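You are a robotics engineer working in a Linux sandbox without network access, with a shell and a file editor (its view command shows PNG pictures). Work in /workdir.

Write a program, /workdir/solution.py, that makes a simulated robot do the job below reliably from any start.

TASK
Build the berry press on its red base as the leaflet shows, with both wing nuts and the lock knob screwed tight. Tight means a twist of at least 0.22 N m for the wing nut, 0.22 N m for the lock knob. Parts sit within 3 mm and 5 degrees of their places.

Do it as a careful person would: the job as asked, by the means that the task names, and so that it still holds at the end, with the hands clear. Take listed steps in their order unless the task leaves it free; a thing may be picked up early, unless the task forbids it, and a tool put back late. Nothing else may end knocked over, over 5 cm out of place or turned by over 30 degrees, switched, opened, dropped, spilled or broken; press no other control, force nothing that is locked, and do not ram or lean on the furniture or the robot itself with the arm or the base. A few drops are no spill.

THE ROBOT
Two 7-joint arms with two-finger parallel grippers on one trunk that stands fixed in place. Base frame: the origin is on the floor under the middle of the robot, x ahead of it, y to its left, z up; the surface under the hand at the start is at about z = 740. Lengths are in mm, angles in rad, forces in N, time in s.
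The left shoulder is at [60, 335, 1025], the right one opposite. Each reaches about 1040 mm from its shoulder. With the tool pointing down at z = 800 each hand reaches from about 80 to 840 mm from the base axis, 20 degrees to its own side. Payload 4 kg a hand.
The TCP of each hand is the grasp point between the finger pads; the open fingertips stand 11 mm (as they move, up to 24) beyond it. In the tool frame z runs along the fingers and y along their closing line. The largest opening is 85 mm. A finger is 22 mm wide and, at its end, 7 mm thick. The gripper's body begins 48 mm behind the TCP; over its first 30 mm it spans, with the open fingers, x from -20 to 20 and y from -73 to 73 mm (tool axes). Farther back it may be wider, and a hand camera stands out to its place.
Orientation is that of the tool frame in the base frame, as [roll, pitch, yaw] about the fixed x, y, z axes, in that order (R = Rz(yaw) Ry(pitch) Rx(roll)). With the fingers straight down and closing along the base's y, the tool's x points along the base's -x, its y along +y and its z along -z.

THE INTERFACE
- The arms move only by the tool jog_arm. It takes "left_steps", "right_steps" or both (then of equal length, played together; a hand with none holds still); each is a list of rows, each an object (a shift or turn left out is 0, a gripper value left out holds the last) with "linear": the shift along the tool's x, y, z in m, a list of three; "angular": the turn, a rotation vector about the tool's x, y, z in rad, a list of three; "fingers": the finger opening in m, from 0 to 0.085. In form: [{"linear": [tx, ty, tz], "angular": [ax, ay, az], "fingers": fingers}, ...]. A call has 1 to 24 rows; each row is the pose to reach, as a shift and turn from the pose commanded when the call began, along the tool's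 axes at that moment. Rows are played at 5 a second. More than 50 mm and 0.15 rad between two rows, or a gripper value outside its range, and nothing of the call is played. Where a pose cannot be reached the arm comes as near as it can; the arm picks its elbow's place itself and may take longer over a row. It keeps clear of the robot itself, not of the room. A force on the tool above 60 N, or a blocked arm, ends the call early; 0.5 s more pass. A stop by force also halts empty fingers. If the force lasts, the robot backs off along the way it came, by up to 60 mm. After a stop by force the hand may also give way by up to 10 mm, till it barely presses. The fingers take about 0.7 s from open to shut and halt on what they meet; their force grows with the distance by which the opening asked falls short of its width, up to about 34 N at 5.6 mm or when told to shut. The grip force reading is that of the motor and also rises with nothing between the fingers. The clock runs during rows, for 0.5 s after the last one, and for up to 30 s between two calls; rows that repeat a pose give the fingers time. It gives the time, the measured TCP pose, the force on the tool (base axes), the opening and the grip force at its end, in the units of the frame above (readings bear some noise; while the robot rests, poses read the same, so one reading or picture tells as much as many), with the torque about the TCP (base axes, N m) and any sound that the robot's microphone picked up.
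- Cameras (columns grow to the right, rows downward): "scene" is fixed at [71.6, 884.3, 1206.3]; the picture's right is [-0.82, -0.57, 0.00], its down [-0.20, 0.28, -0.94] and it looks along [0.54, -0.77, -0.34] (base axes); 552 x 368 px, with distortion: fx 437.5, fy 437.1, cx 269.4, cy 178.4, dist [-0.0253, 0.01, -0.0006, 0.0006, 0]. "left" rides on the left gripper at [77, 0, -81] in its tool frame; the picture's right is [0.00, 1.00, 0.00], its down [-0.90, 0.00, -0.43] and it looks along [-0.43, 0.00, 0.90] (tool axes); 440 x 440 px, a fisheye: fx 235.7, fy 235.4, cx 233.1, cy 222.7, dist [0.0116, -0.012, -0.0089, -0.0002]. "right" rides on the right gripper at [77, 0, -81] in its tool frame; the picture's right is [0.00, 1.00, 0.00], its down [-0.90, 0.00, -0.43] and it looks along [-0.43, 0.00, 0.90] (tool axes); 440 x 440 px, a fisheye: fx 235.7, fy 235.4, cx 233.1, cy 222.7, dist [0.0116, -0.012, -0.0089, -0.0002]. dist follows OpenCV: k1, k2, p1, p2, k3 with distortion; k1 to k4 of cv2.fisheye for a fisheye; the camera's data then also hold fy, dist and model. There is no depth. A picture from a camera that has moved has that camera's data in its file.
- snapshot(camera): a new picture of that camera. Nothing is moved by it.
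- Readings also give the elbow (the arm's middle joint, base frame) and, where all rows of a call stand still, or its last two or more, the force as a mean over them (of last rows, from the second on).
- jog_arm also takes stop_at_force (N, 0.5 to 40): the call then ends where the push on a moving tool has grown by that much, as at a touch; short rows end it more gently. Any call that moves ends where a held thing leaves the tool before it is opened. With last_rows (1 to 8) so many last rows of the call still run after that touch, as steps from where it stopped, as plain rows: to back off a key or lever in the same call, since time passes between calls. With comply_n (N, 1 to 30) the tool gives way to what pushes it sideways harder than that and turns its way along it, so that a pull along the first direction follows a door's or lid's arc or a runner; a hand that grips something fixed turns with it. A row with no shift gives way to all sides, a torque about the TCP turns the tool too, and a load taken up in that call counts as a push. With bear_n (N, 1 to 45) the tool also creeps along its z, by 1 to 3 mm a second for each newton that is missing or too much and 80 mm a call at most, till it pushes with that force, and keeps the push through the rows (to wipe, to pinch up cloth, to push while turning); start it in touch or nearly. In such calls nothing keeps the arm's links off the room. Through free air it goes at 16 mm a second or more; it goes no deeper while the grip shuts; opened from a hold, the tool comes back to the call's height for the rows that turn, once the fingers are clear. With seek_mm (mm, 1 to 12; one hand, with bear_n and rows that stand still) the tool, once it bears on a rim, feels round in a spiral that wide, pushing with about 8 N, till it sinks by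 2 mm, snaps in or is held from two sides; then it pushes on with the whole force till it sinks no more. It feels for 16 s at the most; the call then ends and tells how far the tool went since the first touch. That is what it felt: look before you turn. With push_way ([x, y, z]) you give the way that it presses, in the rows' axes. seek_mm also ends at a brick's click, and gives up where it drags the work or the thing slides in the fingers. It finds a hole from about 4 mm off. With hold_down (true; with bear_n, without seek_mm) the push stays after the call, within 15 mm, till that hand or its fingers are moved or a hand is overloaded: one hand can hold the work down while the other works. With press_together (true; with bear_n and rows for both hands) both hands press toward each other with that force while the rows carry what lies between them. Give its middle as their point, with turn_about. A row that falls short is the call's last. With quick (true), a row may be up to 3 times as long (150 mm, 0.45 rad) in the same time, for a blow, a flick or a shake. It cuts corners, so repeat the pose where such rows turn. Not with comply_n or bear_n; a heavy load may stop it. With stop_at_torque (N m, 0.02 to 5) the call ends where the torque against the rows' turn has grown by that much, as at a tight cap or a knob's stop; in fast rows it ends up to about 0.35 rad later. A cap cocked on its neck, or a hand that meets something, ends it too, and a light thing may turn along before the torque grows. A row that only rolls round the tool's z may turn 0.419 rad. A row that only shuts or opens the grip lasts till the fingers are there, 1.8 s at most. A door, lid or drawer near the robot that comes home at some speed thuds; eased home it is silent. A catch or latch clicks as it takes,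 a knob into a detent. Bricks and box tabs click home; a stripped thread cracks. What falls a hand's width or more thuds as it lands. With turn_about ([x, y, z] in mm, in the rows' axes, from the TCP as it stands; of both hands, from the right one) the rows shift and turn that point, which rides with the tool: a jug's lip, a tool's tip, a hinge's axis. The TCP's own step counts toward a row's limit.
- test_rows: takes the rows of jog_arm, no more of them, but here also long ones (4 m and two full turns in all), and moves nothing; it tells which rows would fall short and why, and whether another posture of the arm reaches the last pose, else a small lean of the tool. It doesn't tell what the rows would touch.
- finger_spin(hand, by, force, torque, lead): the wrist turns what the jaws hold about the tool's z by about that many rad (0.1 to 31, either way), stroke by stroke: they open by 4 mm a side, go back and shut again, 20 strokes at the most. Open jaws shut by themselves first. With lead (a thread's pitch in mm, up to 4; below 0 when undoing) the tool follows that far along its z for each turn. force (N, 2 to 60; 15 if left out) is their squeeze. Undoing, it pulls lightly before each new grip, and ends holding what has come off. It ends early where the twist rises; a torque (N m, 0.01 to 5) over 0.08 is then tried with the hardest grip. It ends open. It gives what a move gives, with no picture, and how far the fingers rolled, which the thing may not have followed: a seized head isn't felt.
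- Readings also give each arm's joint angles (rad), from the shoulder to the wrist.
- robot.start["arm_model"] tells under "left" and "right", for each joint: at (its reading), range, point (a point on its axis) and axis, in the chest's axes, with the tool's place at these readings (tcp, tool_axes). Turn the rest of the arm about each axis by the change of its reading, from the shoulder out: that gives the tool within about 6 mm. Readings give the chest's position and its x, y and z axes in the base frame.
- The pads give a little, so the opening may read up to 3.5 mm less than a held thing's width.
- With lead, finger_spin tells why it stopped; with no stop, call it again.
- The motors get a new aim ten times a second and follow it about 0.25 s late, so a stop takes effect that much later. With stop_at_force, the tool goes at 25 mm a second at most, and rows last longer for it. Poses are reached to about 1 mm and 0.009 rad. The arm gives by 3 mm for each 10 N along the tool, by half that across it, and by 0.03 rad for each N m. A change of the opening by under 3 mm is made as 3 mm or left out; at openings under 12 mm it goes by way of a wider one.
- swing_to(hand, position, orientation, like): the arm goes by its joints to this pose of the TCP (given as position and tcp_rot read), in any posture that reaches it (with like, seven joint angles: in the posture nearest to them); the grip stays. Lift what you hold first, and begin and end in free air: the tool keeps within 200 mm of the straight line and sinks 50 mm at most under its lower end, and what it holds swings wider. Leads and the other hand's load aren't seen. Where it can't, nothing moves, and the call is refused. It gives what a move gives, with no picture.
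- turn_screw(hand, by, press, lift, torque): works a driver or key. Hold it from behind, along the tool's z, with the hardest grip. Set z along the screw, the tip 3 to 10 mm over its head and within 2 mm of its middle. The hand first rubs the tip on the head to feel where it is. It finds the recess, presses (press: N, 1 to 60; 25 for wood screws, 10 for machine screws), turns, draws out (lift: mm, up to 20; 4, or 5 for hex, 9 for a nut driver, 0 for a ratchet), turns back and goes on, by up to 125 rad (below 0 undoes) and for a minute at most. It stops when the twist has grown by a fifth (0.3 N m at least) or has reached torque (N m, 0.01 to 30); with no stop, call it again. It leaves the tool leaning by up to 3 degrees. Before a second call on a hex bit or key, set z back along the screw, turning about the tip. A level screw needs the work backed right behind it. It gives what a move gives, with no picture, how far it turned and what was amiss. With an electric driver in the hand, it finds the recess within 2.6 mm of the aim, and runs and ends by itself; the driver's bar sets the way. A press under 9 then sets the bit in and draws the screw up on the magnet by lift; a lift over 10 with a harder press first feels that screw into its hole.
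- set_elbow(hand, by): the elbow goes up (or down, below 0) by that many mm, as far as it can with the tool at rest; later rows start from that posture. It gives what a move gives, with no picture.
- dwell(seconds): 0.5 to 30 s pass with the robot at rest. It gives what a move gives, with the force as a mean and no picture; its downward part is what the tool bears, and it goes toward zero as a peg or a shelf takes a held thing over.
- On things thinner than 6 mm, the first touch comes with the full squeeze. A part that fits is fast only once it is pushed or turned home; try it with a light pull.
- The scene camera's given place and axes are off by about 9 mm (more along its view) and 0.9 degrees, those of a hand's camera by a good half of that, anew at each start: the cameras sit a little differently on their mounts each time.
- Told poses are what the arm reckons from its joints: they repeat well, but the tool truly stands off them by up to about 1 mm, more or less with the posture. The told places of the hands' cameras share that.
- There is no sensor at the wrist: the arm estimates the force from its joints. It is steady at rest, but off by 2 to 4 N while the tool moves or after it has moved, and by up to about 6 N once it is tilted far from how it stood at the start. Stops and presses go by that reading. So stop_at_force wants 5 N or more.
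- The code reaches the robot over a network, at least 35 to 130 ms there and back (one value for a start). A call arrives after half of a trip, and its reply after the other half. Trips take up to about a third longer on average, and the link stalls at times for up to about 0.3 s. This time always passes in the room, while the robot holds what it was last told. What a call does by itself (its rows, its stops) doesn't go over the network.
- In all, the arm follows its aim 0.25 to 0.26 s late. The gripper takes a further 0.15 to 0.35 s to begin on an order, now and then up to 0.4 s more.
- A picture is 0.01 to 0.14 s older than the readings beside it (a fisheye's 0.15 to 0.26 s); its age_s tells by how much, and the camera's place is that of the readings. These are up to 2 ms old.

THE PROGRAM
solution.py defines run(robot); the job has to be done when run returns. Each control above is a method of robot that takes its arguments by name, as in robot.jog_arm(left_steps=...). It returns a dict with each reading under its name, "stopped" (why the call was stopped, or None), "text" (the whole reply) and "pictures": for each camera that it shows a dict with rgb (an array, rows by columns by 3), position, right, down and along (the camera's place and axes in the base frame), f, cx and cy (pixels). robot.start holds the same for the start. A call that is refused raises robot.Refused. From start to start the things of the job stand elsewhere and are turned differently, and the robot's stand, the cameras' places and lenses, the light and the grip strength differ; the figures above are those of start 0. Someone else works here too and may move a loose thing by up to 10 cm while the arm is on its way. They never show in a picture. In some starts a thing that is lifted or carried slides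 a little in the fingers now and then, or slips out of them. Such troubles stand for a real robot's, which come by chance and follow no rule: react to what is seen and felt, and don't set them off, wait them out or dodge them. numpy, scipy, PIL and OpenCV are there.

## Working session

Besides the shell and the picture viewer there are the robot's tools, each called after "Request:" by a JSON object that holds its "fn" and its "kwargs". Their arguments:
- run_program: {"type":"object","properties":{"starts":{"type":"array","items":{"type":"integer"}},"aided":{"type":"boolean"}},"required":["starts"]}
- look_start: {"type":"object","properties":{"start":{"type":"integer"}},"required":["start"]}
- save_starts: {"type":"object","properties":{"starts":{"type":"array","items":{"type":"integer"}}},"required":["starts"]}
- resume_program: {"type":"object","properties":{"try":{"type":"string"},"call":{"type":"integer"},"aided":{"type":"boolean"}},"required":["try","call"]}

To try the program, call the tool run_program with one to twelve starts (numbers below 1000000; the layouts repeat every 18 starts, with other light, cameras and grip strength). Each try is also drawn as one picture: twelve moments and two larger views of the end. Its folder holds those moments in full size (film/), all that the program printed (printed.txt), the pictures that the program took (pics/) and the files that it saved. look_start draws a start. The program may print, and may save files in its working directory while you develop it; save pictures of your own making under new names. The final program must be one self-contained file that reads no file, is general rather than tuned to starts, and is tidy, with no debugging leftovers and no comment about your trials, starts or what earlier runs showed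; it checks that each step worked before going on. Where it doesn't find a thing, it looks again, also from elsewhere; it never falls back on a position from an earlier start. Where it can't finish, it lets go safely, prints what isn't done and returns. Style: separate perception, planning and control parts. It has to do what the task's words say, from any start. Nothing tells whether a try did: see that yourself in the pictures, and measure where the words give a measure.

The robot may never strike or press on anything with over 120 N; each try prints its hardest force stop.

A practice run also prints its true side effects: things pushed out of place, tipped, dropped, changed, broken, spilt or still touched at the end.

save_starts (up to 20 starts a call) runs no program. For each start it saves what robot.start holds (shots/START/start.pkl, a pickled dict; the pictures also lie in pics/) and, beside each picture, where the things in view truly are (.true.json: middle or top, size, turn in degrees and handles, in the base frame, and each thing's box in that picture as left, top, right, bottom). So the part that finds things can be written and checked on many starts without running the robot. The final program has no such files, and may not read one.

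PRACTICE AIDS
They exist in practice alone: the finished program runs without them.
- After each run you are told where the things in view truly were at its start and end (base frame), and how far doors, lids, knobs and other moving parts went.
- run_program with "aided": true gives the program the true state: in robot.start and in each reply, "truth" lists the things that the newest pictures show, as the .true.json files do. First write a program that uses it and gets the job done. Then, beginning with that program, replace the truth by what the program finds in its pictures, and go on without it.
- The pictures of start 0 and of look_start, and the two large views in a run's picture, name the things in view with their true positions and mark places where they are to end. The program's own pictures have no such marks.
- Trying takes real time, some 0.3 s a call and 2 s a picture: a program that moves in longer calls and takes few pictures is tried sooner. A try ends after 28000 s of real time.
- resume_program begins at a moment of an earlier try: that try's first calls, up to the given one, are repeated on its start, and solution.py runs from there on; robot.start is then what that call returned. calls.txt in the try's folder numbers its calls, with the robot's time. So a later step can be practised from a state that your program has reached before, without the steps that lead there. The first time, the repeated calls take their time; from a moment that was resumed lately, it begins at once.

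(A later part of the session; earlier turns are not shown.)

```bash
cd /workdir; sed -n 262,568p src/c_perception.py; sed -n 1,58p src/b_models.py
```

```text
class Flat:
    """A view cast on the table top, in cells of a window: colours, edge directions, their weight,
    and the height up to which known things cover each cell."""

    def __init__(self, view, window, cell, low, high, table, known):
        self.eye, self.low, self.cell = carry(inverse(window), view.eye) / cell, low, cell
        x, y = np.meshgrid(np.arange(low[0], high[0]), np.arange(low[1], high[1]))
        points = carry(window, np.dstack([x, y, 0 * x]) * cell)
        blurred = cv2.GaussianBlur(view.channels, (0, 0), max(0.4 * view.focal[0] / self.eye[2], 0.4))
        self.colours = view.sample(blurred, view.project(points))
        coarse = points[::4, ::4]
        seen = view.sees(coarse.reshape(-1, 3)).reshape(coarse.shape[:2])
        seen = ndimage.binary_erosion(seen).repeat(4, 0).repeat(4, 1)[:len(x), :len(x.T)]
        self.weight = (seen * (self.eye[2] * cell / norm(points - view.eye)) ** 3).astype(np.float32)
        dx, dy = (cv2.Sobel(self.colours, cv2.CV_32F, *d, scale=1 / 8) for d in ((1, 0), (0, 1)))
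        xx, yy, xy = (dx * dx).sum(2), (dy * dy).sum(2), (dx * dy).sum(2)
        on_table = (abs(carry(inverse(table.pose), points)[..., :2]) < TABLE_HALF).all(2)
        strength = (0.4 + 0.6 * on_table.astype(np.float32)) / (xx + yy + 0.15 * (self.colours[..., 0] + 15))
        self.cover = np.zeros(x.shape, np.float32)
        solids = []
        for thing in [table, *known]:
            T = inverse(window) @ thing.pose
            spots, tangents, _ = thing.lines_in(view, ())
            cv2.polylines(strength, self.cast(carry(T, spots[:, None] + tangents[:, None] * [[-5], [5]])), False, 0, 2)
            solids += [carry(T, solid) for solid in thing.kind.shape.solids]
        for solid in sorted(solids, key=lambda solid: solid[:, 2].max()):
            cv2.fillConvexPoly(self.cover, cv2.convexHull(self.cast(solid)), solid[:, 2].max())
        self.edges = np.dstack([(xx - yy) * strength, 2 * xy * strength])

    def cast(self, points):
        points = points / self.cell
        scale = self.eye[2] / np.maximum(self.eye[2] - points[..., 2:], 0.2 * self.eye[2])
        return np.round(self.eye[:2] + (points[..., :2] - self.eye[:2]) * scale - self.low).astype(np.int32)

    def tint(self, name):
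        """How well each cell suits a tint; oak is told by being deeper in colour than the wood around it."""
        suits = tint_of(name, self.colours)
        if name == 'oak':
            depth = (self.colours[..., 1] + self.colours[..., 2]) / (self.colours[..., 0] + 12)
            around = cv2.blur(np.dstack([depth * suits, suits]) * self.weight[..., None], (int(90 / self.cell),) * 2)
            suits = suits * ramp(depth - around[..., 0] / (around[..., 1] + 1e-6), -0.01, 0.06)
        return suits[..., None]

    def lifted(self, image, height, size):
        """The weighted image, and its weight, as it lies on a level plane at this height."""
        weight = (self.weight * (self.cover < height + 4))[..., None]
        scale = self.eye[2] / max(self.eye[2] - height / self.cell, 1)
        origin = self.eye[:2] - (size // 2 + self.eye[:2]) * scale - self.low
        return cv2.warpAffine(np.dstack([image * weight, weight]), np.c_[np.eye(2) * scale, origin], tuple(size),
                              flags=cv2.INTER_LINEAR | cv2.WARP_INVERSE_MAP)


class Evidence:
    """Edges and colours from several views, laid together on level planes over a window."""

    def __init__(self, views, window, half, cell, table, known=(), border=130):
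        self.window, self.cell = window, cell
        self.reach, self.border = np.round(np.array(half) / cell).astype(int), int(border / cell)
        self.flats, self.layers = [], {}
        edge = self.reach + self.border
        for view in views:
            eye = carry(inverse(window), view.eye) / cell
            low = np.maximum(np.minimum(-edge, -1.5 * edge - 0.5 * eye[:2]), eye[:2] - 2 * eye[2])
            high = np.minimum(np.maximum(edge, 1.5 * edge - 0.5 * eye[:2]), eye[:2] + 2 * eye[2])
            if (high - low).min() > 10:
                self.flats.append(Flat(view, window, cell, low, high, table, known))

    def gather(self, images, height):
        """The mean of the views' images at a height over the table, and how well that is seen."""
        size = 2 * (self.reach + self.border) + 1
        total = sum(flat.lifted(image, height, size) for flat, image in zip(self.flats, images))
        return cv2.split(total / (total[..., -1:] + 0.1))

    def edges(self, height):
        height = 3 * round(height / 3)
        if height not in self.layers:
            self.layers[height] = self.gather([flat.edges for flat in self.flats], height)
        return self.layers[height]

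    def add(self, total, layer, offset, share):
        x, y = round(offset[0] / self.cell) + self.border, round(offset[1] / self.cell) + self.border
        cv2.scaleAdd(layer[y:y + total.shape[0], x:x + total.shape[1]], share, total, total)

    def search(self, kind, rests, count):
        """The best guesses for a thing of this kind that lies in one of the given ways."""
        if not self.flats:
            return []
        tints = kind.tint and [flat.tint(kind.tint) - 0.4 for flat in self.flats]
        tint_at = functools.lru_cache(None)(lambda height: self.gather(tints, height)[0])
        guesses = []
        for rest in rests:
            points, angles = top_lines(kind, rest)
            core = carry(rest, kind.core)
            best = np.full(tuple(2 * self.reach[::-1] + 1), -1, np.float32)
            best_yaw = np.zeros_like(best)
            for yaw in yaws_of(kind, rest, 1.6 * self.cell):
                spin, score = pose(turn=Z * yaw), np.zeros_like(best)
                for k, (point, angle) in enumerate(zip(carry(spin, points).tolist(), angles + 2 * yaw)):
                    cos, sin, shown = self.edges(point[2])
                    self.add(score, cos, point, np.cos(angle) / len(points))
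                    self.add(score, sin, point, np.sin(angle) / len(points))
                    if k % 3 == 0:
                        self.add(score, shown, point, -0.6 / len(points))
                for point in carry(spin, core).tolist() if tints else ():
                    self.add(score, tint_at(6 * round(point[2] / 6 + 0.4)), point, 0.6 / len(core))
                best_yaw[score > best] = yaw
                np.maximum(best, score, best)
            rows, columns = np.nonzero(best == cv2.dilate(best, np.ones((int(16 / self.cell) | 1,) * 2)))
            for rank, k in enumerate(np.argsort(-best[rows, columns])[:count]):
                at = (np.array([columns[k], rows[k]]) - self.reach) * self.cell
                T = self.window @ pose([*at, 0], Z * best_yaw[rows[k], columns[k]]) @ rest
                guesses.append((best[rows[k], columns[k]] + 0.2 * (rank == 0 and any(rest is r for r in kind.rests)), T))
        return [T for _, T in sorted(guesses, key=lambda guess: -guess[0])]


def top_lines(kind, rest, most=56):
    """Level lines of a lying thing that show from above: points and doubled angles of their normals."""
    shape = kind.shape.moved(rest)
    points, tangents = shape.outline(np.array([1.0, 2.0, 3000.0]))
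    shown = np.mean([~shape.hides(points, eye) for eye in circle(150, 400, 6, 0.3)], axis=0)
    keep = np.nonzero((shown > 0.7) & (abs(tangents[:, 2]) < 0.6))[0]
    keep = np.random.RandomState(0).permutation(keep)[:most]
    return points[keep], 2 * np.arctan2(tangents[keep, 1], tangents[keep, 0]) + np.pi


def yaws_of(kind, rest, step):
    """The turns on the table that look different, `step` mm apart at the thing's far end."""
    if kind.round and abs(rest[2, 2]) > 0.99:
        return [0.0]
    twice = any(np.allclose(HALF_TURN @ rest, rest @ twin, atol=0.1) for twin in kind.twins)
    span = np.pi if twice else 2 * np.pi
    far = min(norm(carry(rest, kind.corners)[:, :2]).max(), 90)
    return np.linspace(0, span, int(span * far / step) + 1, endpoint=False)


LEVEL = np.array([5, 5, 0.3, 0.005, 0.005, 0.1])
FLAT = np.array([5, 5, 0.002, 1e-5, 1e-5, 0.1])
LOOSE = np.array([5, 5, 6, 0.2, 0.2, 0.1])


def nearest_views(views, point, most=5):
    """The nearest views that have the point in their frame."""
    views = [view for view in views if view.in_frame(view.project(point))]
    return sorted(views, key=lambda view: norm(view.eye - point))[:most]


def clashes(thing, others):
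    """Whether the thing would stand inside the table or one of the others."""
    skin = carry(thing.pose, thing.kind.skin)
    if skin[:, 2].min() < TABLE_Z - 5:
        return True
    for other in others:
        if norm(other.middle - thing.middle) < other.kind.radius + thing.kind.radius:
            inner = (other.gap(np.vstack([skin, carry(thing.pose, thing.kind.core)])) < -3).sum()
            inner += (thing.gap(carry(other.pose, np.vstack([other.kind.skin, other.kind.core]))) < -3).sum()
            if inner > 3 or norm(other.middle - thing.middle) < 10 and other.kind is thing.kind:
                return True
    return False


def best_fit(kind, T, views, others, widths=(2.5, 1.5, 1, 0.7)):
    """Fit a guess, level as it is unless it clearly fits better when let loose."""
    thing = Thing(kind, T)
    views = nearest_views(views, thing.middle)
    thing.fit(views, LEVEL, others, widths)
    if kind.leans and len(views) > 1 and thing.score > 0.2:
        loose = Thing(kind, T).fit(views, LOOSE, others, widths[:1] + widths)
        if loose.score > thing.score + 0.02:
            thing = loose
    if kind is BASE and thing.score > 0.3:
        turns = [Thing(kind, thing.pose @ pose(turn=Z * k * np.pi / 4)).judge(views, others) for k in range(8)]
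        thing = max(turns, key=lambda t: t.score).fit(views, LEVEL, others, widths[1:])
    thing.views = views
    return thing


def shake(thing, others, rounds):
    """Try to better a doubtful fit from disturbed poses."""
    random = np.random.RandomState(1)
    for _ in range(rounds):
        T = shifted(turned(thing.pose, random.randn(3) * 0.12, thing.middle), random.randn(3) * 4)
        other = Thing(thing.kind, T).fit(thing.views, LOOSE, others)
        if other.score > thing.score + 0.005 and not clashes(other, others):
            other.views, thing = thing.views, other
    return thing


def plausible(kind, T, table, others):
    """Whether a guess has its weight over the table and is not for the most part inside another thing."""
    core = carry(T, kind.core)
    on_table = (abs(carry(inverse(table.pose), core.mean(0))[:2]) < TABLE_HALF).all()
    return on_table and not any((other.gap(core) < 0).mean() > 0.3 for other in others)


def least_score(kind):
    """The score from which a fit is believed; wood grain and wooden holders are easily taken for staves."""
    return 0.42 if kind is STAVE else 0.3


def find_things(views, window, half, cell, wanted, table, known):
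    """Search a window of the table for so many things of each kind as `wanted` says."""
    found = []
    for least, leaning in ((0.56, False), (0.52, True), (0, True)):
        missing = {kind: count - sum(t.kind is kind for t in found) for kind, count in wanted.items()}
        if not any(missing.values()):
            break
        evidence = Evidence(views, window, half, cell, table, known + found)
        fits = []
        for kind, count in missing.items():
            if count:
                guesses = evidence.search(kind, kind.rests + leaning * kind.leans, count + 3)
                guesses = [T for T in guesses if plausible(kind, T, table, known + found)]
                fits += [best_fit(kind, T, views, known + found) for T in guesses[:count + 1 + len(kind.rests) + 4 * leaning]]
        for thing in sorted(fits, key=lambda t: -t.score):
            if missing[thing.kind] and thing.shown > 0.1 and plausible(thing.kind, thing.pose, table, known + found):
                if leaning and thing.kind.leans and 0.35 < thing.score < 0.62 and len(thing.views) > 1:
                    thing = shake(thing, known + found, 6)
                if thing.score > max(least, least_score(thing.kind)) and not clashes(thing, known + found):
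                    found.append(thing)
                    missing[thing.kind] -= 1
    return found


def find_leaflet(views, table):
    evidence = Evidence(views, table.pose, TABLE_HALF - [100, 250], 5.0, table, border=270)
    fits = [Thing(LEAFLET, T).fit(views, LEVEL * [4, 4, 9, 4, 4, 1], widths=(6, 4, 3, 2, 1))
            for T in evidence.search(LEAFLET, LEAFLET.rests, 5)]
    return max(fits, key=lambda thing: thing.score)


def guess_table(pictures):
    """The table's rough pose, from where the pictures show light wood and the red strips at its ends."""
    cell = 8.0
    x, y = np.meshgrid(np.arange(-500, 1500, cell), np.arange(-1500, 1500, cell))
    plane = np.dstack([x, y, 0 * x + TABLE_Z])
    votes = 0
    for picture in pictures:
        view = View(picture, told_pose(picture))
        hue, depth, light = cv2.split(cv2.cvtColor(cv2.GaussianBlur(view.rgb, (0, 0), 0.8), cv2.COLOR_RGB2HSV))
        warm = (hue > 11) & (hue < 28) & (depth > 43) & (light > 40)
        masks = np.dstack([warm & (light > 0.72 * np.percentile(light[warm], 92)),
                           ((hue < 7) | (hue > 167)) & (depth > 63), light > 0]) & (light > 45)[..., None]
        if view.fisheye:
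            masks[290:] = False
        ahead = (plane - view.eye) @ view.camera[:3, 2:3] > 0
        votes = votes + view.sample(masks.astype(np.float32), view.project(plane)) * ahead
    wood, red, seen = cv2.split(votes)
    wood, red = (2 * wood - seen + red) / np.maximum(seen, 1), red / np.maximum(seen, 1)
    around = np.dstack(np.meshgrid(*[np.arange(-800, 801, cell)] * 2))

    def best_place(yaw):
        deep, wide = abs(around @ heading(yaw)[:2]), abs(around @ heading(yaw + np.pi / 2)[:2])
        top = (deep < 350) & (wide < 600)
        strips = top & (wide > 555)
        expected = 1.0 * (top & ~strips) - 0.7 * ((deep < 290) & (wide < 495)) - ((deep < 410) & (wide < 660) & ~top)
        score = sum(cv2.filter2D(image, -1, kernel.astype(np.float32), borderType=cv2.BORDER_CONSTANT)
                    for image, kernel in ((wood, expected), (red, 4 * strips)))
        return score.max(), yaw, plane.reshape(-1, 3)[score.argmax()].tolist()

    yaw = max(map(best_place, np.radians(np.arange(-88, 90, 4))))[1]
    _, yaw, at = max(map(best_place, yaw + np.radians(np.arange(-3, 3.1, 0.5))))
    return Thing(TABLE, pose(at, Z * yaw))


CLOSE_WIDTHS = (4, 2.5, 1.5, 1, 0.7)


def level_poses(thing):
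    """The poses in which a thing can rest on the bare table where it is, and how far off each is (mm)."""
    kind = thing.kind
    for rest, twin in itertools.product(kind.rests, kind.twins):
        up = thing.pose[:3, :3] @ (rest @ twin)[2, :3]
        T = turned(thing.pose, unit(np.cross(up, Z)) * np.arccos(np.clip(up[2], -1, 1)), thing.middle)
        T = shifted(T, Z * (TABLE_Z - carry(T, kind.corners)[:, 2].min()))
        if abs(T[2, :3] @ (rest @ twin)[2, :3]) > 0.99:
            yield T, norm(carry(T, kind.corners) - carry(thing.pose, kind.corners)).max()


def laid_level(thing):
    return min(level_poses(thing), key=lambda pair: pair[1])


def settle(thing, others):
    """Lay a thing level, unless it shows clearly that it leans on something."""
    T, off = laid_level(thing)
    if off < 2.5 or not thing.kind.leans:
        thing.pose = T if thing.kind is not LEAFLET else thing.pose
    elif off < 12 and thing.views:
        level = Thing(thing.kind, T).fit(thing.views, FLAT, others)
        propped = any(other.gap(carry(thing.pose, thing.kind.skin), 0, 3).min() < 3 for other in others)
        if level.score > thing.judge(thing.views, others).score - (0.01 if propped else 0.08) and not clashes(level, others):
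            thing.pose = laid_level(level)[0]


def refit(thing, views, others):
    """A fresh fit of a thing in closer views; it keeps its tilt and height if it lies level, unless it has clearly rolled."""
    fresh = Thing(thing.kind, thing.pose).fit(views, FLAT, others, CLOSE_WIDTHS)
    rolled = [Thing(NUT, T).fit(views, FLAT, others, CLOSE_WIDTHS) for T, off in level_poses(thing) if thing.kind is NUT and 3 < off < 20]
    fresh = max([fit for fit in rolled if fit.support > fresh.support + 0.03] or [fresh], key=lambda fit: fit.support)
    fresh.views = views + thing.views[:3]
    if laid_level(thing)[1] > 0.5:
        both = Thing(thing.kind, thing.pose).fit(fresh.views, LOOSE, others, CLOSE_WIDTHS).judge(views, others)
        if both.score > fresh.score - 0.03:
            both.views, fresh = fresh.views, both
    return fresh




# ======================================================================================
# Models: the parts of the press, the things around it and the gripper (mm)
# ======================================================================================

TABLE_Z = 740.0
TABLE_HALF = np.array([350.0, 609.0])
SLOT_RADIUS, SLOT_TOP, FLOOR = 57.0, 63.0, 40.0
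POST_X, POST_SHOULDER, POST_TOP = 106.0, 190.0, 218.0
BAR_HEIGHT = POST_SHOULDER - 16
NUT_ROLL = 0.36  # how far a nut on its side rolls till a wing meets the table
HALF_TURN = pose(turn=Z * np.pi)


class Kind:
    """A sort of thing: its shape, its colour at the `core` points, how it can lie on the table
    (`rests`) or on other things (`leans`), and the poses of itself that look the same (`twins`; `round` about z)."""

    def __init__(self, name, shape, tint, core, rests=((0, 0, 0),), leans=(), twins=(), round=False):
        self.name, self.shape, self.tint, self.round = name, shape, tint, round
        self.core = np.reshape(core, (-1, 3)).astype(float)
        self.corners = np.vstack(shape.solids)
        self.low, self.high = self.corners.min(0), self.corners.max(0)
        self.middle = (self.low + self.high) / 2
        self.radius = norm(self.corners - self.middle).max()
        self.skin = np.vstack([self.corners, shape.marks[:, :3], shape.outline(np.array([1e4, 0, 0]))[0]])
        self.twins = [np.eye(4)] + list(twins)
        self.rests = [self.laid(pose(turn=turn)) for turn in rests]
        self.leans = [shifted(self.laid(pose(turn=turn) @ self.rests[0]), Z * up) for turn, up in leans]

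    def laid(self, T):
        """The pose T with the thing's middle over the origin and its lowest point at z = 0."""
        middle = carry(T, self.middle)
        return shifted(T, [-middle[0], -middle[1], -carry(T, self.corners)[:, 2].min()])


def lattice(xs, ys, zs):
    return np.stack(np.meshgrid(xs, ys, zs), -1).reshape(-1, 3)


def along_x(shape, z):
    return shape.moved(pose([0, 0, z], Y * np.pi / 2))


def base_kind():
    tan = np.tan(np.pi / 8)
    side = [[[r, s * r * tan, z] for r, s in ((47.4, -1), (47.4, 1), (67.2, 1), (67.2, -1))] for z in (FLOOR, SLOT_TOP)]
    slot = (Shape([np.vstack(side)]) + lines(side[1][:2]) + lines(side[1][2:])
            + lines(oblong(50.7, 63.2, -18.3, 18.3, SLOT_TOP), 5, True))
    tray = drum(87, 33, FLOOR, sides=24).plain() + tube(82.7, 87, FLOOR, 52) + ring(82.7, 52, 8) + ring(87, 52, 8)
    post = drum(8, 50, POST_SHOULDER, 8) + drum(3.6, POST_SHOULDER, POST_TOP, 3)
    post = post.moved(pose([POST_X, 0, 0])) + box(84, 122, -14, 14, 30, 50).plain()
    leg = Shape([np.vstack([circle(10.5, 0, 8) + 97 * X, oblong(57, 79, -10, 10, 33)])]).moved(pose(turn=Z * np.pi / 4))
    lip = np.array([[-16, -84, 38], [-9, -109, 37], [9, -109, 37], [16, -84, 38]], float)
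    spout = Shape([np.vstack([lip, lip - 6 * Z])]) + lines(lip)
    core = np.vstack([circle(65, 60, 8), lattice([-118, -94, 94, 118], [-9, 9], [45]), lattice([-5, 5], [-104, -96], [35])])
    shape = slot.repeated(8) + tray + post.repeated(2) + leg.repeated(4) + spout
```

```bash
cd /workdir; wc -l src/*.py; ls runs | tail -15; cat dev/lg.sh; cat dev/x3.py
```

```text
   240 src/a_geometry.py
   185 src/b_models.py
   624 src/c_perception.py
   703 src/d_planning.py
   259 src/e_control.py
   492 src/f_job.py
  2503 total
014_start3016
014_start3017
015_start3012
016_start2001
016_start2002
016_start2003
016_start2004
016_start2005
016_start2006
016_start2008
016_start2009
016_start2010
016_start2011
016_start3009
016_start3013
#!/bin/bash
# lg.sh run from to : compact log
awk -v a=${2:-0} -v b=${3:-99999} '{n=substr($1,2)+0; if(n>=a&&n<=b) print}' /workdir/runs/$1/log.txt | sed -E 's/ +/ /g; s/\[ /[/g; s/ \]/]/g; s/^\[([0-9]+) [0-9]+s\]/\1/; s/support/su/; s/shown/sh/; s/est-true/e-t/; s/\.( |\])/\1/g' | cut -c1-170


# dev: drop things on purpose (starts 2000..2999) to test the recovery
import random as _random
_rnd = _random.Random(START); _play = Arm.play; _follow = Crew.follow
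class _S: armed = False; count = collections.Counter()
def _new_follow(s, arm, *a, **k):
    kind = arm.load and arm.load.kind
    _S.armed = bool(2000 <= START < 3000 and kind and _S.count[kind] < (3 if kind is STAVE else 1) and _rnd.random() < (0.35 if kind is STAVE else 0.9))
    try: return _follow(s, arm, *a, **k)
    finally: _S.armed = False
def _new_play(s, path, fingers=None, **o):
    if not _S.armed or len(path) < 6: return _play(s, path, fingers, **o)
    _S.armed = False
    base = D.job.the(BASE).pose[:3, 3]
    ok = [k for k in range(1, min(len(path) - 2, 10)) if norm((carry(path[k + 1] @ s.load.held, s.load.kind.middle) - base)[:2]) > 90 + s.load.kind.radius]
    if not ok: return _play(s, path, fingers, **o)
    _S.count[s.load.kind] += 1
    k = _rnd.choice(ok); _play(s, path[:k]); log(f'DROP {s.load.kind.name} at {s.carried.middle}')
    _play(s, path[k:k + 1], s.load.opening + 6); s.rest(0.5); s.grip(0); s.stopped = 'dropped'
    return False
Crew.follow, Arm.play = _new_follow, _new_play
if 2000 <= START < 3000:
    Job.screw = lambda s, thing: s.tight.append(thing)
    def plan(job):
        job.lookout.first_survey()
        for kind in [STAVE, HOOP] if START % 3 == 0 else PARTS[2:]:
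            try:
                while job.wanting(kind): job.fit(kind)
            except Stuck as e:
                log('STUCK', e); print('STUCK', e)
                if kind in (CROSSBAR, STAVE): return
                job.withdraw()
```

```bash
cd /workdir; cat src/b_models.py
```

```text
# ======================================================================================
# Models: the parts of the press, the things around it and the gripper (mm)
# ======================================================================================

TABLE_Z = 740.0
TABLE_HALF = np.array([350.0, 609.0])
SLOT_RADIUS, SLOT_TOP, FLOOR = 57.0, 63.0, 40.0
POST_X, POST_SHOULDER, POST_TOP = 106.0, 190.0, 218.0
BAR_HEIGHT = POST_SHOULDER - 16
NUT_ROLL = 0.36  # how far a nut on its side rolls till a wing meets the table
HALF_TURN = pose(turn=Z * np.pi)


class Kind:
    """A sort of thing: its shape, its colour at the `core` points, how it can lie on the table
    (`rests`) or on other things (`leans`), and the poses of itself that look the same (`twins`; `round` about z)."""

    def __init__(self, name, shape, tint, core, rests=((0, 0, 0),), leans=(), twins=(), round=False):
        self.name, self.shape, self.tint, self.round = name, shape, tint, round
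        self.core = np.reshape(core, (-1, 3)).astype(float)
        self.corners = np.vstack(shape.solids)
        self.low, self.high = self.corners.min(0), self.corners.max(0)
        self.middle = (self.low + self.high) / 2
        self.radius = norm(self.corners - self.middle).max()
        self.skin = np.vstack([self.corners, shape.marks[:, :3], shape.outline(np.array([1e4, 0, 0]))[0]])
        self.twins = [np.eye(4)] + list(twins)
        self.rests = [self.laid(pose(turn=turn)) for turn in rests]
        self.leans = [shifted(self.laid(pose(turn=turn) @ self.rests[0]), Z * up) for turn, up in leans]

    def laid(self, T):
        """The pose T with the thing's middle over the origin and its lowest point at z = 0."""
        middle = carry(T, self.middle)
        return shifted(T, [-middle[0], -middle[1], -carry(T, self.corners)[:, 2].min()])


def lattice(xs, ys, zs):
    return np.stack(np.meshgrid(xs, ys, zs), -1).reshape(-1, 3)


def along_x(shape, z):
    return shape.moved(pose([0, 0, z], Y * np.pi / 2))


def base_kind():
    tan = np.tan(np.pi / 8)
    side = [[[r, s * r * tan, z] for r, s in ((47.4, -1), (47.4, 1), (67.2, 1), (67.2, -1))] for z in (FLOOR, SLOT_TOP)]
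    slot = (Shape([np.vstack(side)]) + lines(side[1][:2]) + lines(side[1][2:])
            + lines(oblong(50.7, 63.2, -18.3, 18.3, SLOT_TOP), 5, True))
    tray = drum(87, 33, FLOOR, sides=24).plain() + tube(82.7, 87, FLOOR, 52) + ring(82.7, 52, 8) + ring(87, 52, 8)
    post = drum(8, 50, POST_SHOULDER, 8) + drum(3.6, POST_SHOULDER, POST_TOP, 3)
    post = post.moved(pose([POST_X, 0, 0])) + box(84, 122, -14, 14, 30, 50).plain()
    leg = Shape([np.vstack([circle(10.5, 0, 8) + 97 * X, oblong(57, 79, -10, 10, 33)])]).moved(pose(turn=Z * np.pi / 4))
    lip = np.array([[-16, -84, 38], [-9, -109, 37], [9, -109, 37], [16, -84, 38]], float)
    spout = Shape([np.vstack([lip, lip - 6 * Z])]) + lines(lip)
    core = np.vstack([circle(65, 60, 8), lattice([-118, -94, 94, 118], [-9, 9], [45]), lattice([-5, 5], [-104, -96], [35])])
    shape = slot.repeated(8) + tray + post.repeated(2) + leg.repeated(4) + spout
    return Kind('base', shape, 'red', core)


def stave_kind():
    body = [oblong(-6, 6, -18, 18, z) for z in (-53.5, 53.5)]
    ends = [oblong(-4, 4, -16, 16, z) for z in (-57.5, 57.5)]
    shape = Shape([np.vstack(body + ends)]) + lines(ends[0], 5, True) + lines(ends[1], 5, True)
    shape = sum((lines(pair) for pair in zip(*body)), shape + lines(body[0], 7, True) + lines(body[1], 7, True))
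    over = pose(turn=X * np.pi)
    leans = [(Y * 0.13, 0), (Y * 0.27, 0), (Y * 0.43, 0), (X * 0.4, 0), (X * 0.9, 0),
             (Y * 0, 12), (Y * 0.15, 12), (Y * 0, 23), (Y * 0, 32)]
    return Kind('stave', shape, 'oak', lattice([0], [-11, 11], np.linspace(-48, 48, 6)),
                rests=[Y * np.pi / 2, X * np.pi / 2, (0, 0, 0)], leans=leans, twins=[HALF_TURN, over, over @ HALF_TURN])


def hoop_kind():
    shape = (tube(54.5, 71.5, 19, 23, 24) + tube(69, 72.3, 0, 19, 24)
             + ring(54.5, 23) + ring(71.5, 23) + ring(72.3, 0, 10))
    return Kind('hoop', shape, 'steel', circle(63, 22, 12), round=True)


def sleeve_kind():
    wall = drum(46.5, 0, 125)
    shape = tube(43, 46.5, 0, 125, 24) + Shape(marks=wall.marks, rounds=wall.rounds) + ring(43, 125) + ring(43, 0)
    return Kind('sleeve', shape, None, np.vstack([circle(44.7, z, 6) for z in (5, 120)]), rests=[(0, 0, 0), Y * np.pi / 2],
                twins=[pose(Z * 125, X * np.pi)], round=True)


def plunger_kind():
    stem = drum(15.3, 15, 125)
    shape = drum(41.7, 0, 15, sides=24) + Shape(stem.solids, rounds=stem.rounds) + drum(16, 125, 128, 3)
    return Kind('plunger', shape, 'steel', circle(7, 128, 4), rests=[(0, 0, 0), Y * 1.8], round=True)


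def crossbar_kind():
    holes = ring(4.3, 31, 2).moved(pose([POST_X, 0, 0])).repeated(2)
    spindle = (drum(7, 0, 16) + drum(14, 31, 37, 3) + drum(7, 37, 66) + drum(11, 66, 70, 3)
               + box(-5, 5, -5, 5, 70, 85) + drum(3, 85, 99, 3))
    core = lattice([-90, -65, -40, 40, 65, 90, -117, 117], [-7, 7], [25])
    return Kind('crossbar', box(-121, 121, -15, 15, 16, 31, 7) + holes + spindle, 'red', core,
                rests=[(0, 0, 0), X * np.pi / 2], twins=[HALF_TURN],
                leans=[(X * 0, 10), (X * 0.25, 6), (X * 0.6, 0), (Y * 0.13, 0)])


def nut_kind():
    outline = [(8.6, 3.4), (18.5, 8.1), (21.8, 20.7), (16.8, 24.5), (8.4, 13)]
    faces = [[[x, y, z] for x, z in outline] for y in (-1.7, 1.7)]
    wing = Shape([np.vstack(faces)]) + lines(faces[0], 2.5) + lines(faces[1], 2.5)
    shape = drum(9.2, 0, 13, 2.5, 16) + ring(4.5, 0, 2.5) + ring(4.5, 13, 2.5) + wing.repeated(2)
    core = [[x * s, 0, z] for x, z in ((5, 3), (6, 9), (13, 10), (16, 14), (17, 19)) for s in (-1, 1)]
    on_side = [(pose(turn=X * np.pi / 2) @ pose(turn=Z * roll))[:3, :3] for roll in (0, NUT_ROLL, -NUT_ROLL)]
    return Kind('wing nut', shape, 'brass', core, rests=[*on_side, (0, 0, 0), X * np.pi], twins=[HALF_TURN])


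def handle_kind():
    rod = along_x(drum(3.8, 11.5, 50), 9.25)
    arm = Shape(rod.solids, rounds=rod.rounds) + ball(9, [58, 0, 9.25])
    hole = lines(oblong(-5.2, 5.2, -5.2, 5.2, 0), 3, True) + lines(oblong(-5.2, 5.2, -5.2, 5.2, 18.5), 3, True)
    core = np.vstack([lattice([-8, 8], [-8, 8], [12]), lattice([-61, -55, 55, 61], [-3, 3], [9.25])])
    over = pose([0, 0, 18.5], X * np.pi)
    return Kind('handle', box(-11.5, 11.5, -11.5, 11.5, 0, 18.5, 4) + hole + arm.repeated(2), 'black', core,
                rests=[(0, 0, 0), X * np.pi / 2], twins=[HALF_TURN, over, over @ HALF_TURN])


def knob_kind():
    dome = Shape([np.vstack([circle(14.4, 24.1, 12), circle(7, 27.5, 12)])])
    core = np.vstack([circle(10, 20, 6), [[0, 0, 20], [0, 0, 5]]])
    return Kind('lock knob', drum(7.7, 0, 13.8, 3) + drum(14.4, 13.8, 24.1, 3) + dome, 'black', core,
                rests=[(0, 0, 0), X * np.pi, Y * 1.12], round=True)


def rack_kind():
    socket = box(-12.5, 12.5, -24.4, 24.4, 9.6, 31.6).plain()
    socket += lines(oblong(-12.5, 12.5, -24.4, 24.4, 31.6), 9, True) + lines(oblong(-7.3, 7.3, -19.3, 19.3, 31.6), 9, True)
    sockets = (socket.moved(pose(at)) for at in lattice([-63, -21, 21, 63], [-34, 34], [0]))
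    return Kind('rack', sum(sockets, box(-81.5, 81.5, -62, 62, 0, 9.6, 12)), None,
                lattice([-70, 0, 70], [-50, 0, 50], [5]), twins=[HALF_TURN])


def rest_kind():
    shape = box(-81, 81, -24, 24, 0, 5) + box(59, 81, -24, 24, 5, 25).repeated(2)
    return Kind('rest', shape, None, lattice([-70, -25, 25, 70], [-18, 18], [3]), twins=[HALF_TURN])


def leaflet_kind():
    sheet = pose([0, 0, 19], Y * 0.59)
    edges = lines([[0, -210, 150], [0, -210, 0], [0, 210, 0], [0, 210, 150]], 15).moved(sheet)
    stand = np.vstack([oblong(0, 170, -210, 210, 0), carry(sheet, lattice([0], [-210, 210], [0, 297]))])
    return Kind('leaflet', Shape([stand]) + edges, 'steel', carry(sheet, lattice([0], [-200, -105, 0, 105, 200], [8, 95])))


def table_kind():
    x, y = TABLE_HALF
    strips = lines([[-x, 560, 0], [x, 560, 0]], 15).repeated(2)
    return Kind('table', box(-x, x, -y, y, -30, 0).plain() + lines(oblong(-x, x, -y, y, 0), 15, True) + strips, None, [0, 0, -9])


BASE, STAVE, HOOP, SLEEVE, PLUNGER = base_kind(), stave_kind(), hoop_kind(), sleeve_kind(), plunger_kind()
CROSSBAR, NUT, HANDLE, KNOB = crossbar_kind(), nut_kind(), handle_kind(), knob_kind()
RACK, REST, LEAFLET, TABLE = rack_kind(), rest_kind(), leaflet_kind(), table_kind()
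FRAME = Kind('frame', BASE.shape + CROSSBAR.shape.moved(pose(Z * BAR_HEIGHT)), 'red', BASE.core)
STOCK = {BASE: 1, HOOP: 1, CROSSBAR: 1, SLEEVE: 1, PLUNGER: 1, RACK: 1, HANDLE: 1, KNOB: 1, NUT: 2, STAVE: 8, REST: 1}


def fingertip(width):
    """How far the fingertips stand beyond the TCP at this opening."""
    return np.sqrt(57.5 ** 2 - (37 - (85.4 - width) / 2) ** 2) - 33


def finger_links(width):
    """One finger's links as (y, z) end points with their half widths in x."""
    y, tip = width / 2, fingertip(width)
    elbow = np.interp(width, [0, 36, 56, 85], [55, 60, 62, 62]), np.interp(width, [0, 36, 56, 85], [-62, -72, -77, -87])
    return [((y + 13, tip - 42), (y + 26, tip - 50), 14), ((y + 26, tip - 52), elbow, 14),
            ((13, -77), (y + 7.5, tip - 44.5), 19.5), (elbow, (31, -84), 14)]


@functools.lru_cache(maxsize=None)
def gripper_shape(width):
    """The part of the gripper that can hide things from a camera, in the tool frame."""
    y, tip = width / 2, fingertip(width)
    solids = [lattice([-11, 11], [y, y + 7], [tip - 37.5, tip]), lattice([-8, 8], [y + 6, y + 13.5], [tip - 45, tip - 6])]
    for a, b, half in finger_links(width):
        solids.append(np.array([[x, end[0] + dy, end[1] + dz] for x in (-half, half) for end in (a, b)
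                                for dy, dz, _ in circle(6.5, 0, 6)]))
    palm = np.vstack([oblong(-15, 15, -23, 23, -48), oblong(-22, 22, -42, 42, -80), oblong(-38, 38, -42, 42, -105)])
    return Shape(solids).repeated(2) + Shape([palm]) + drum(45, -330, -105).plain()
```

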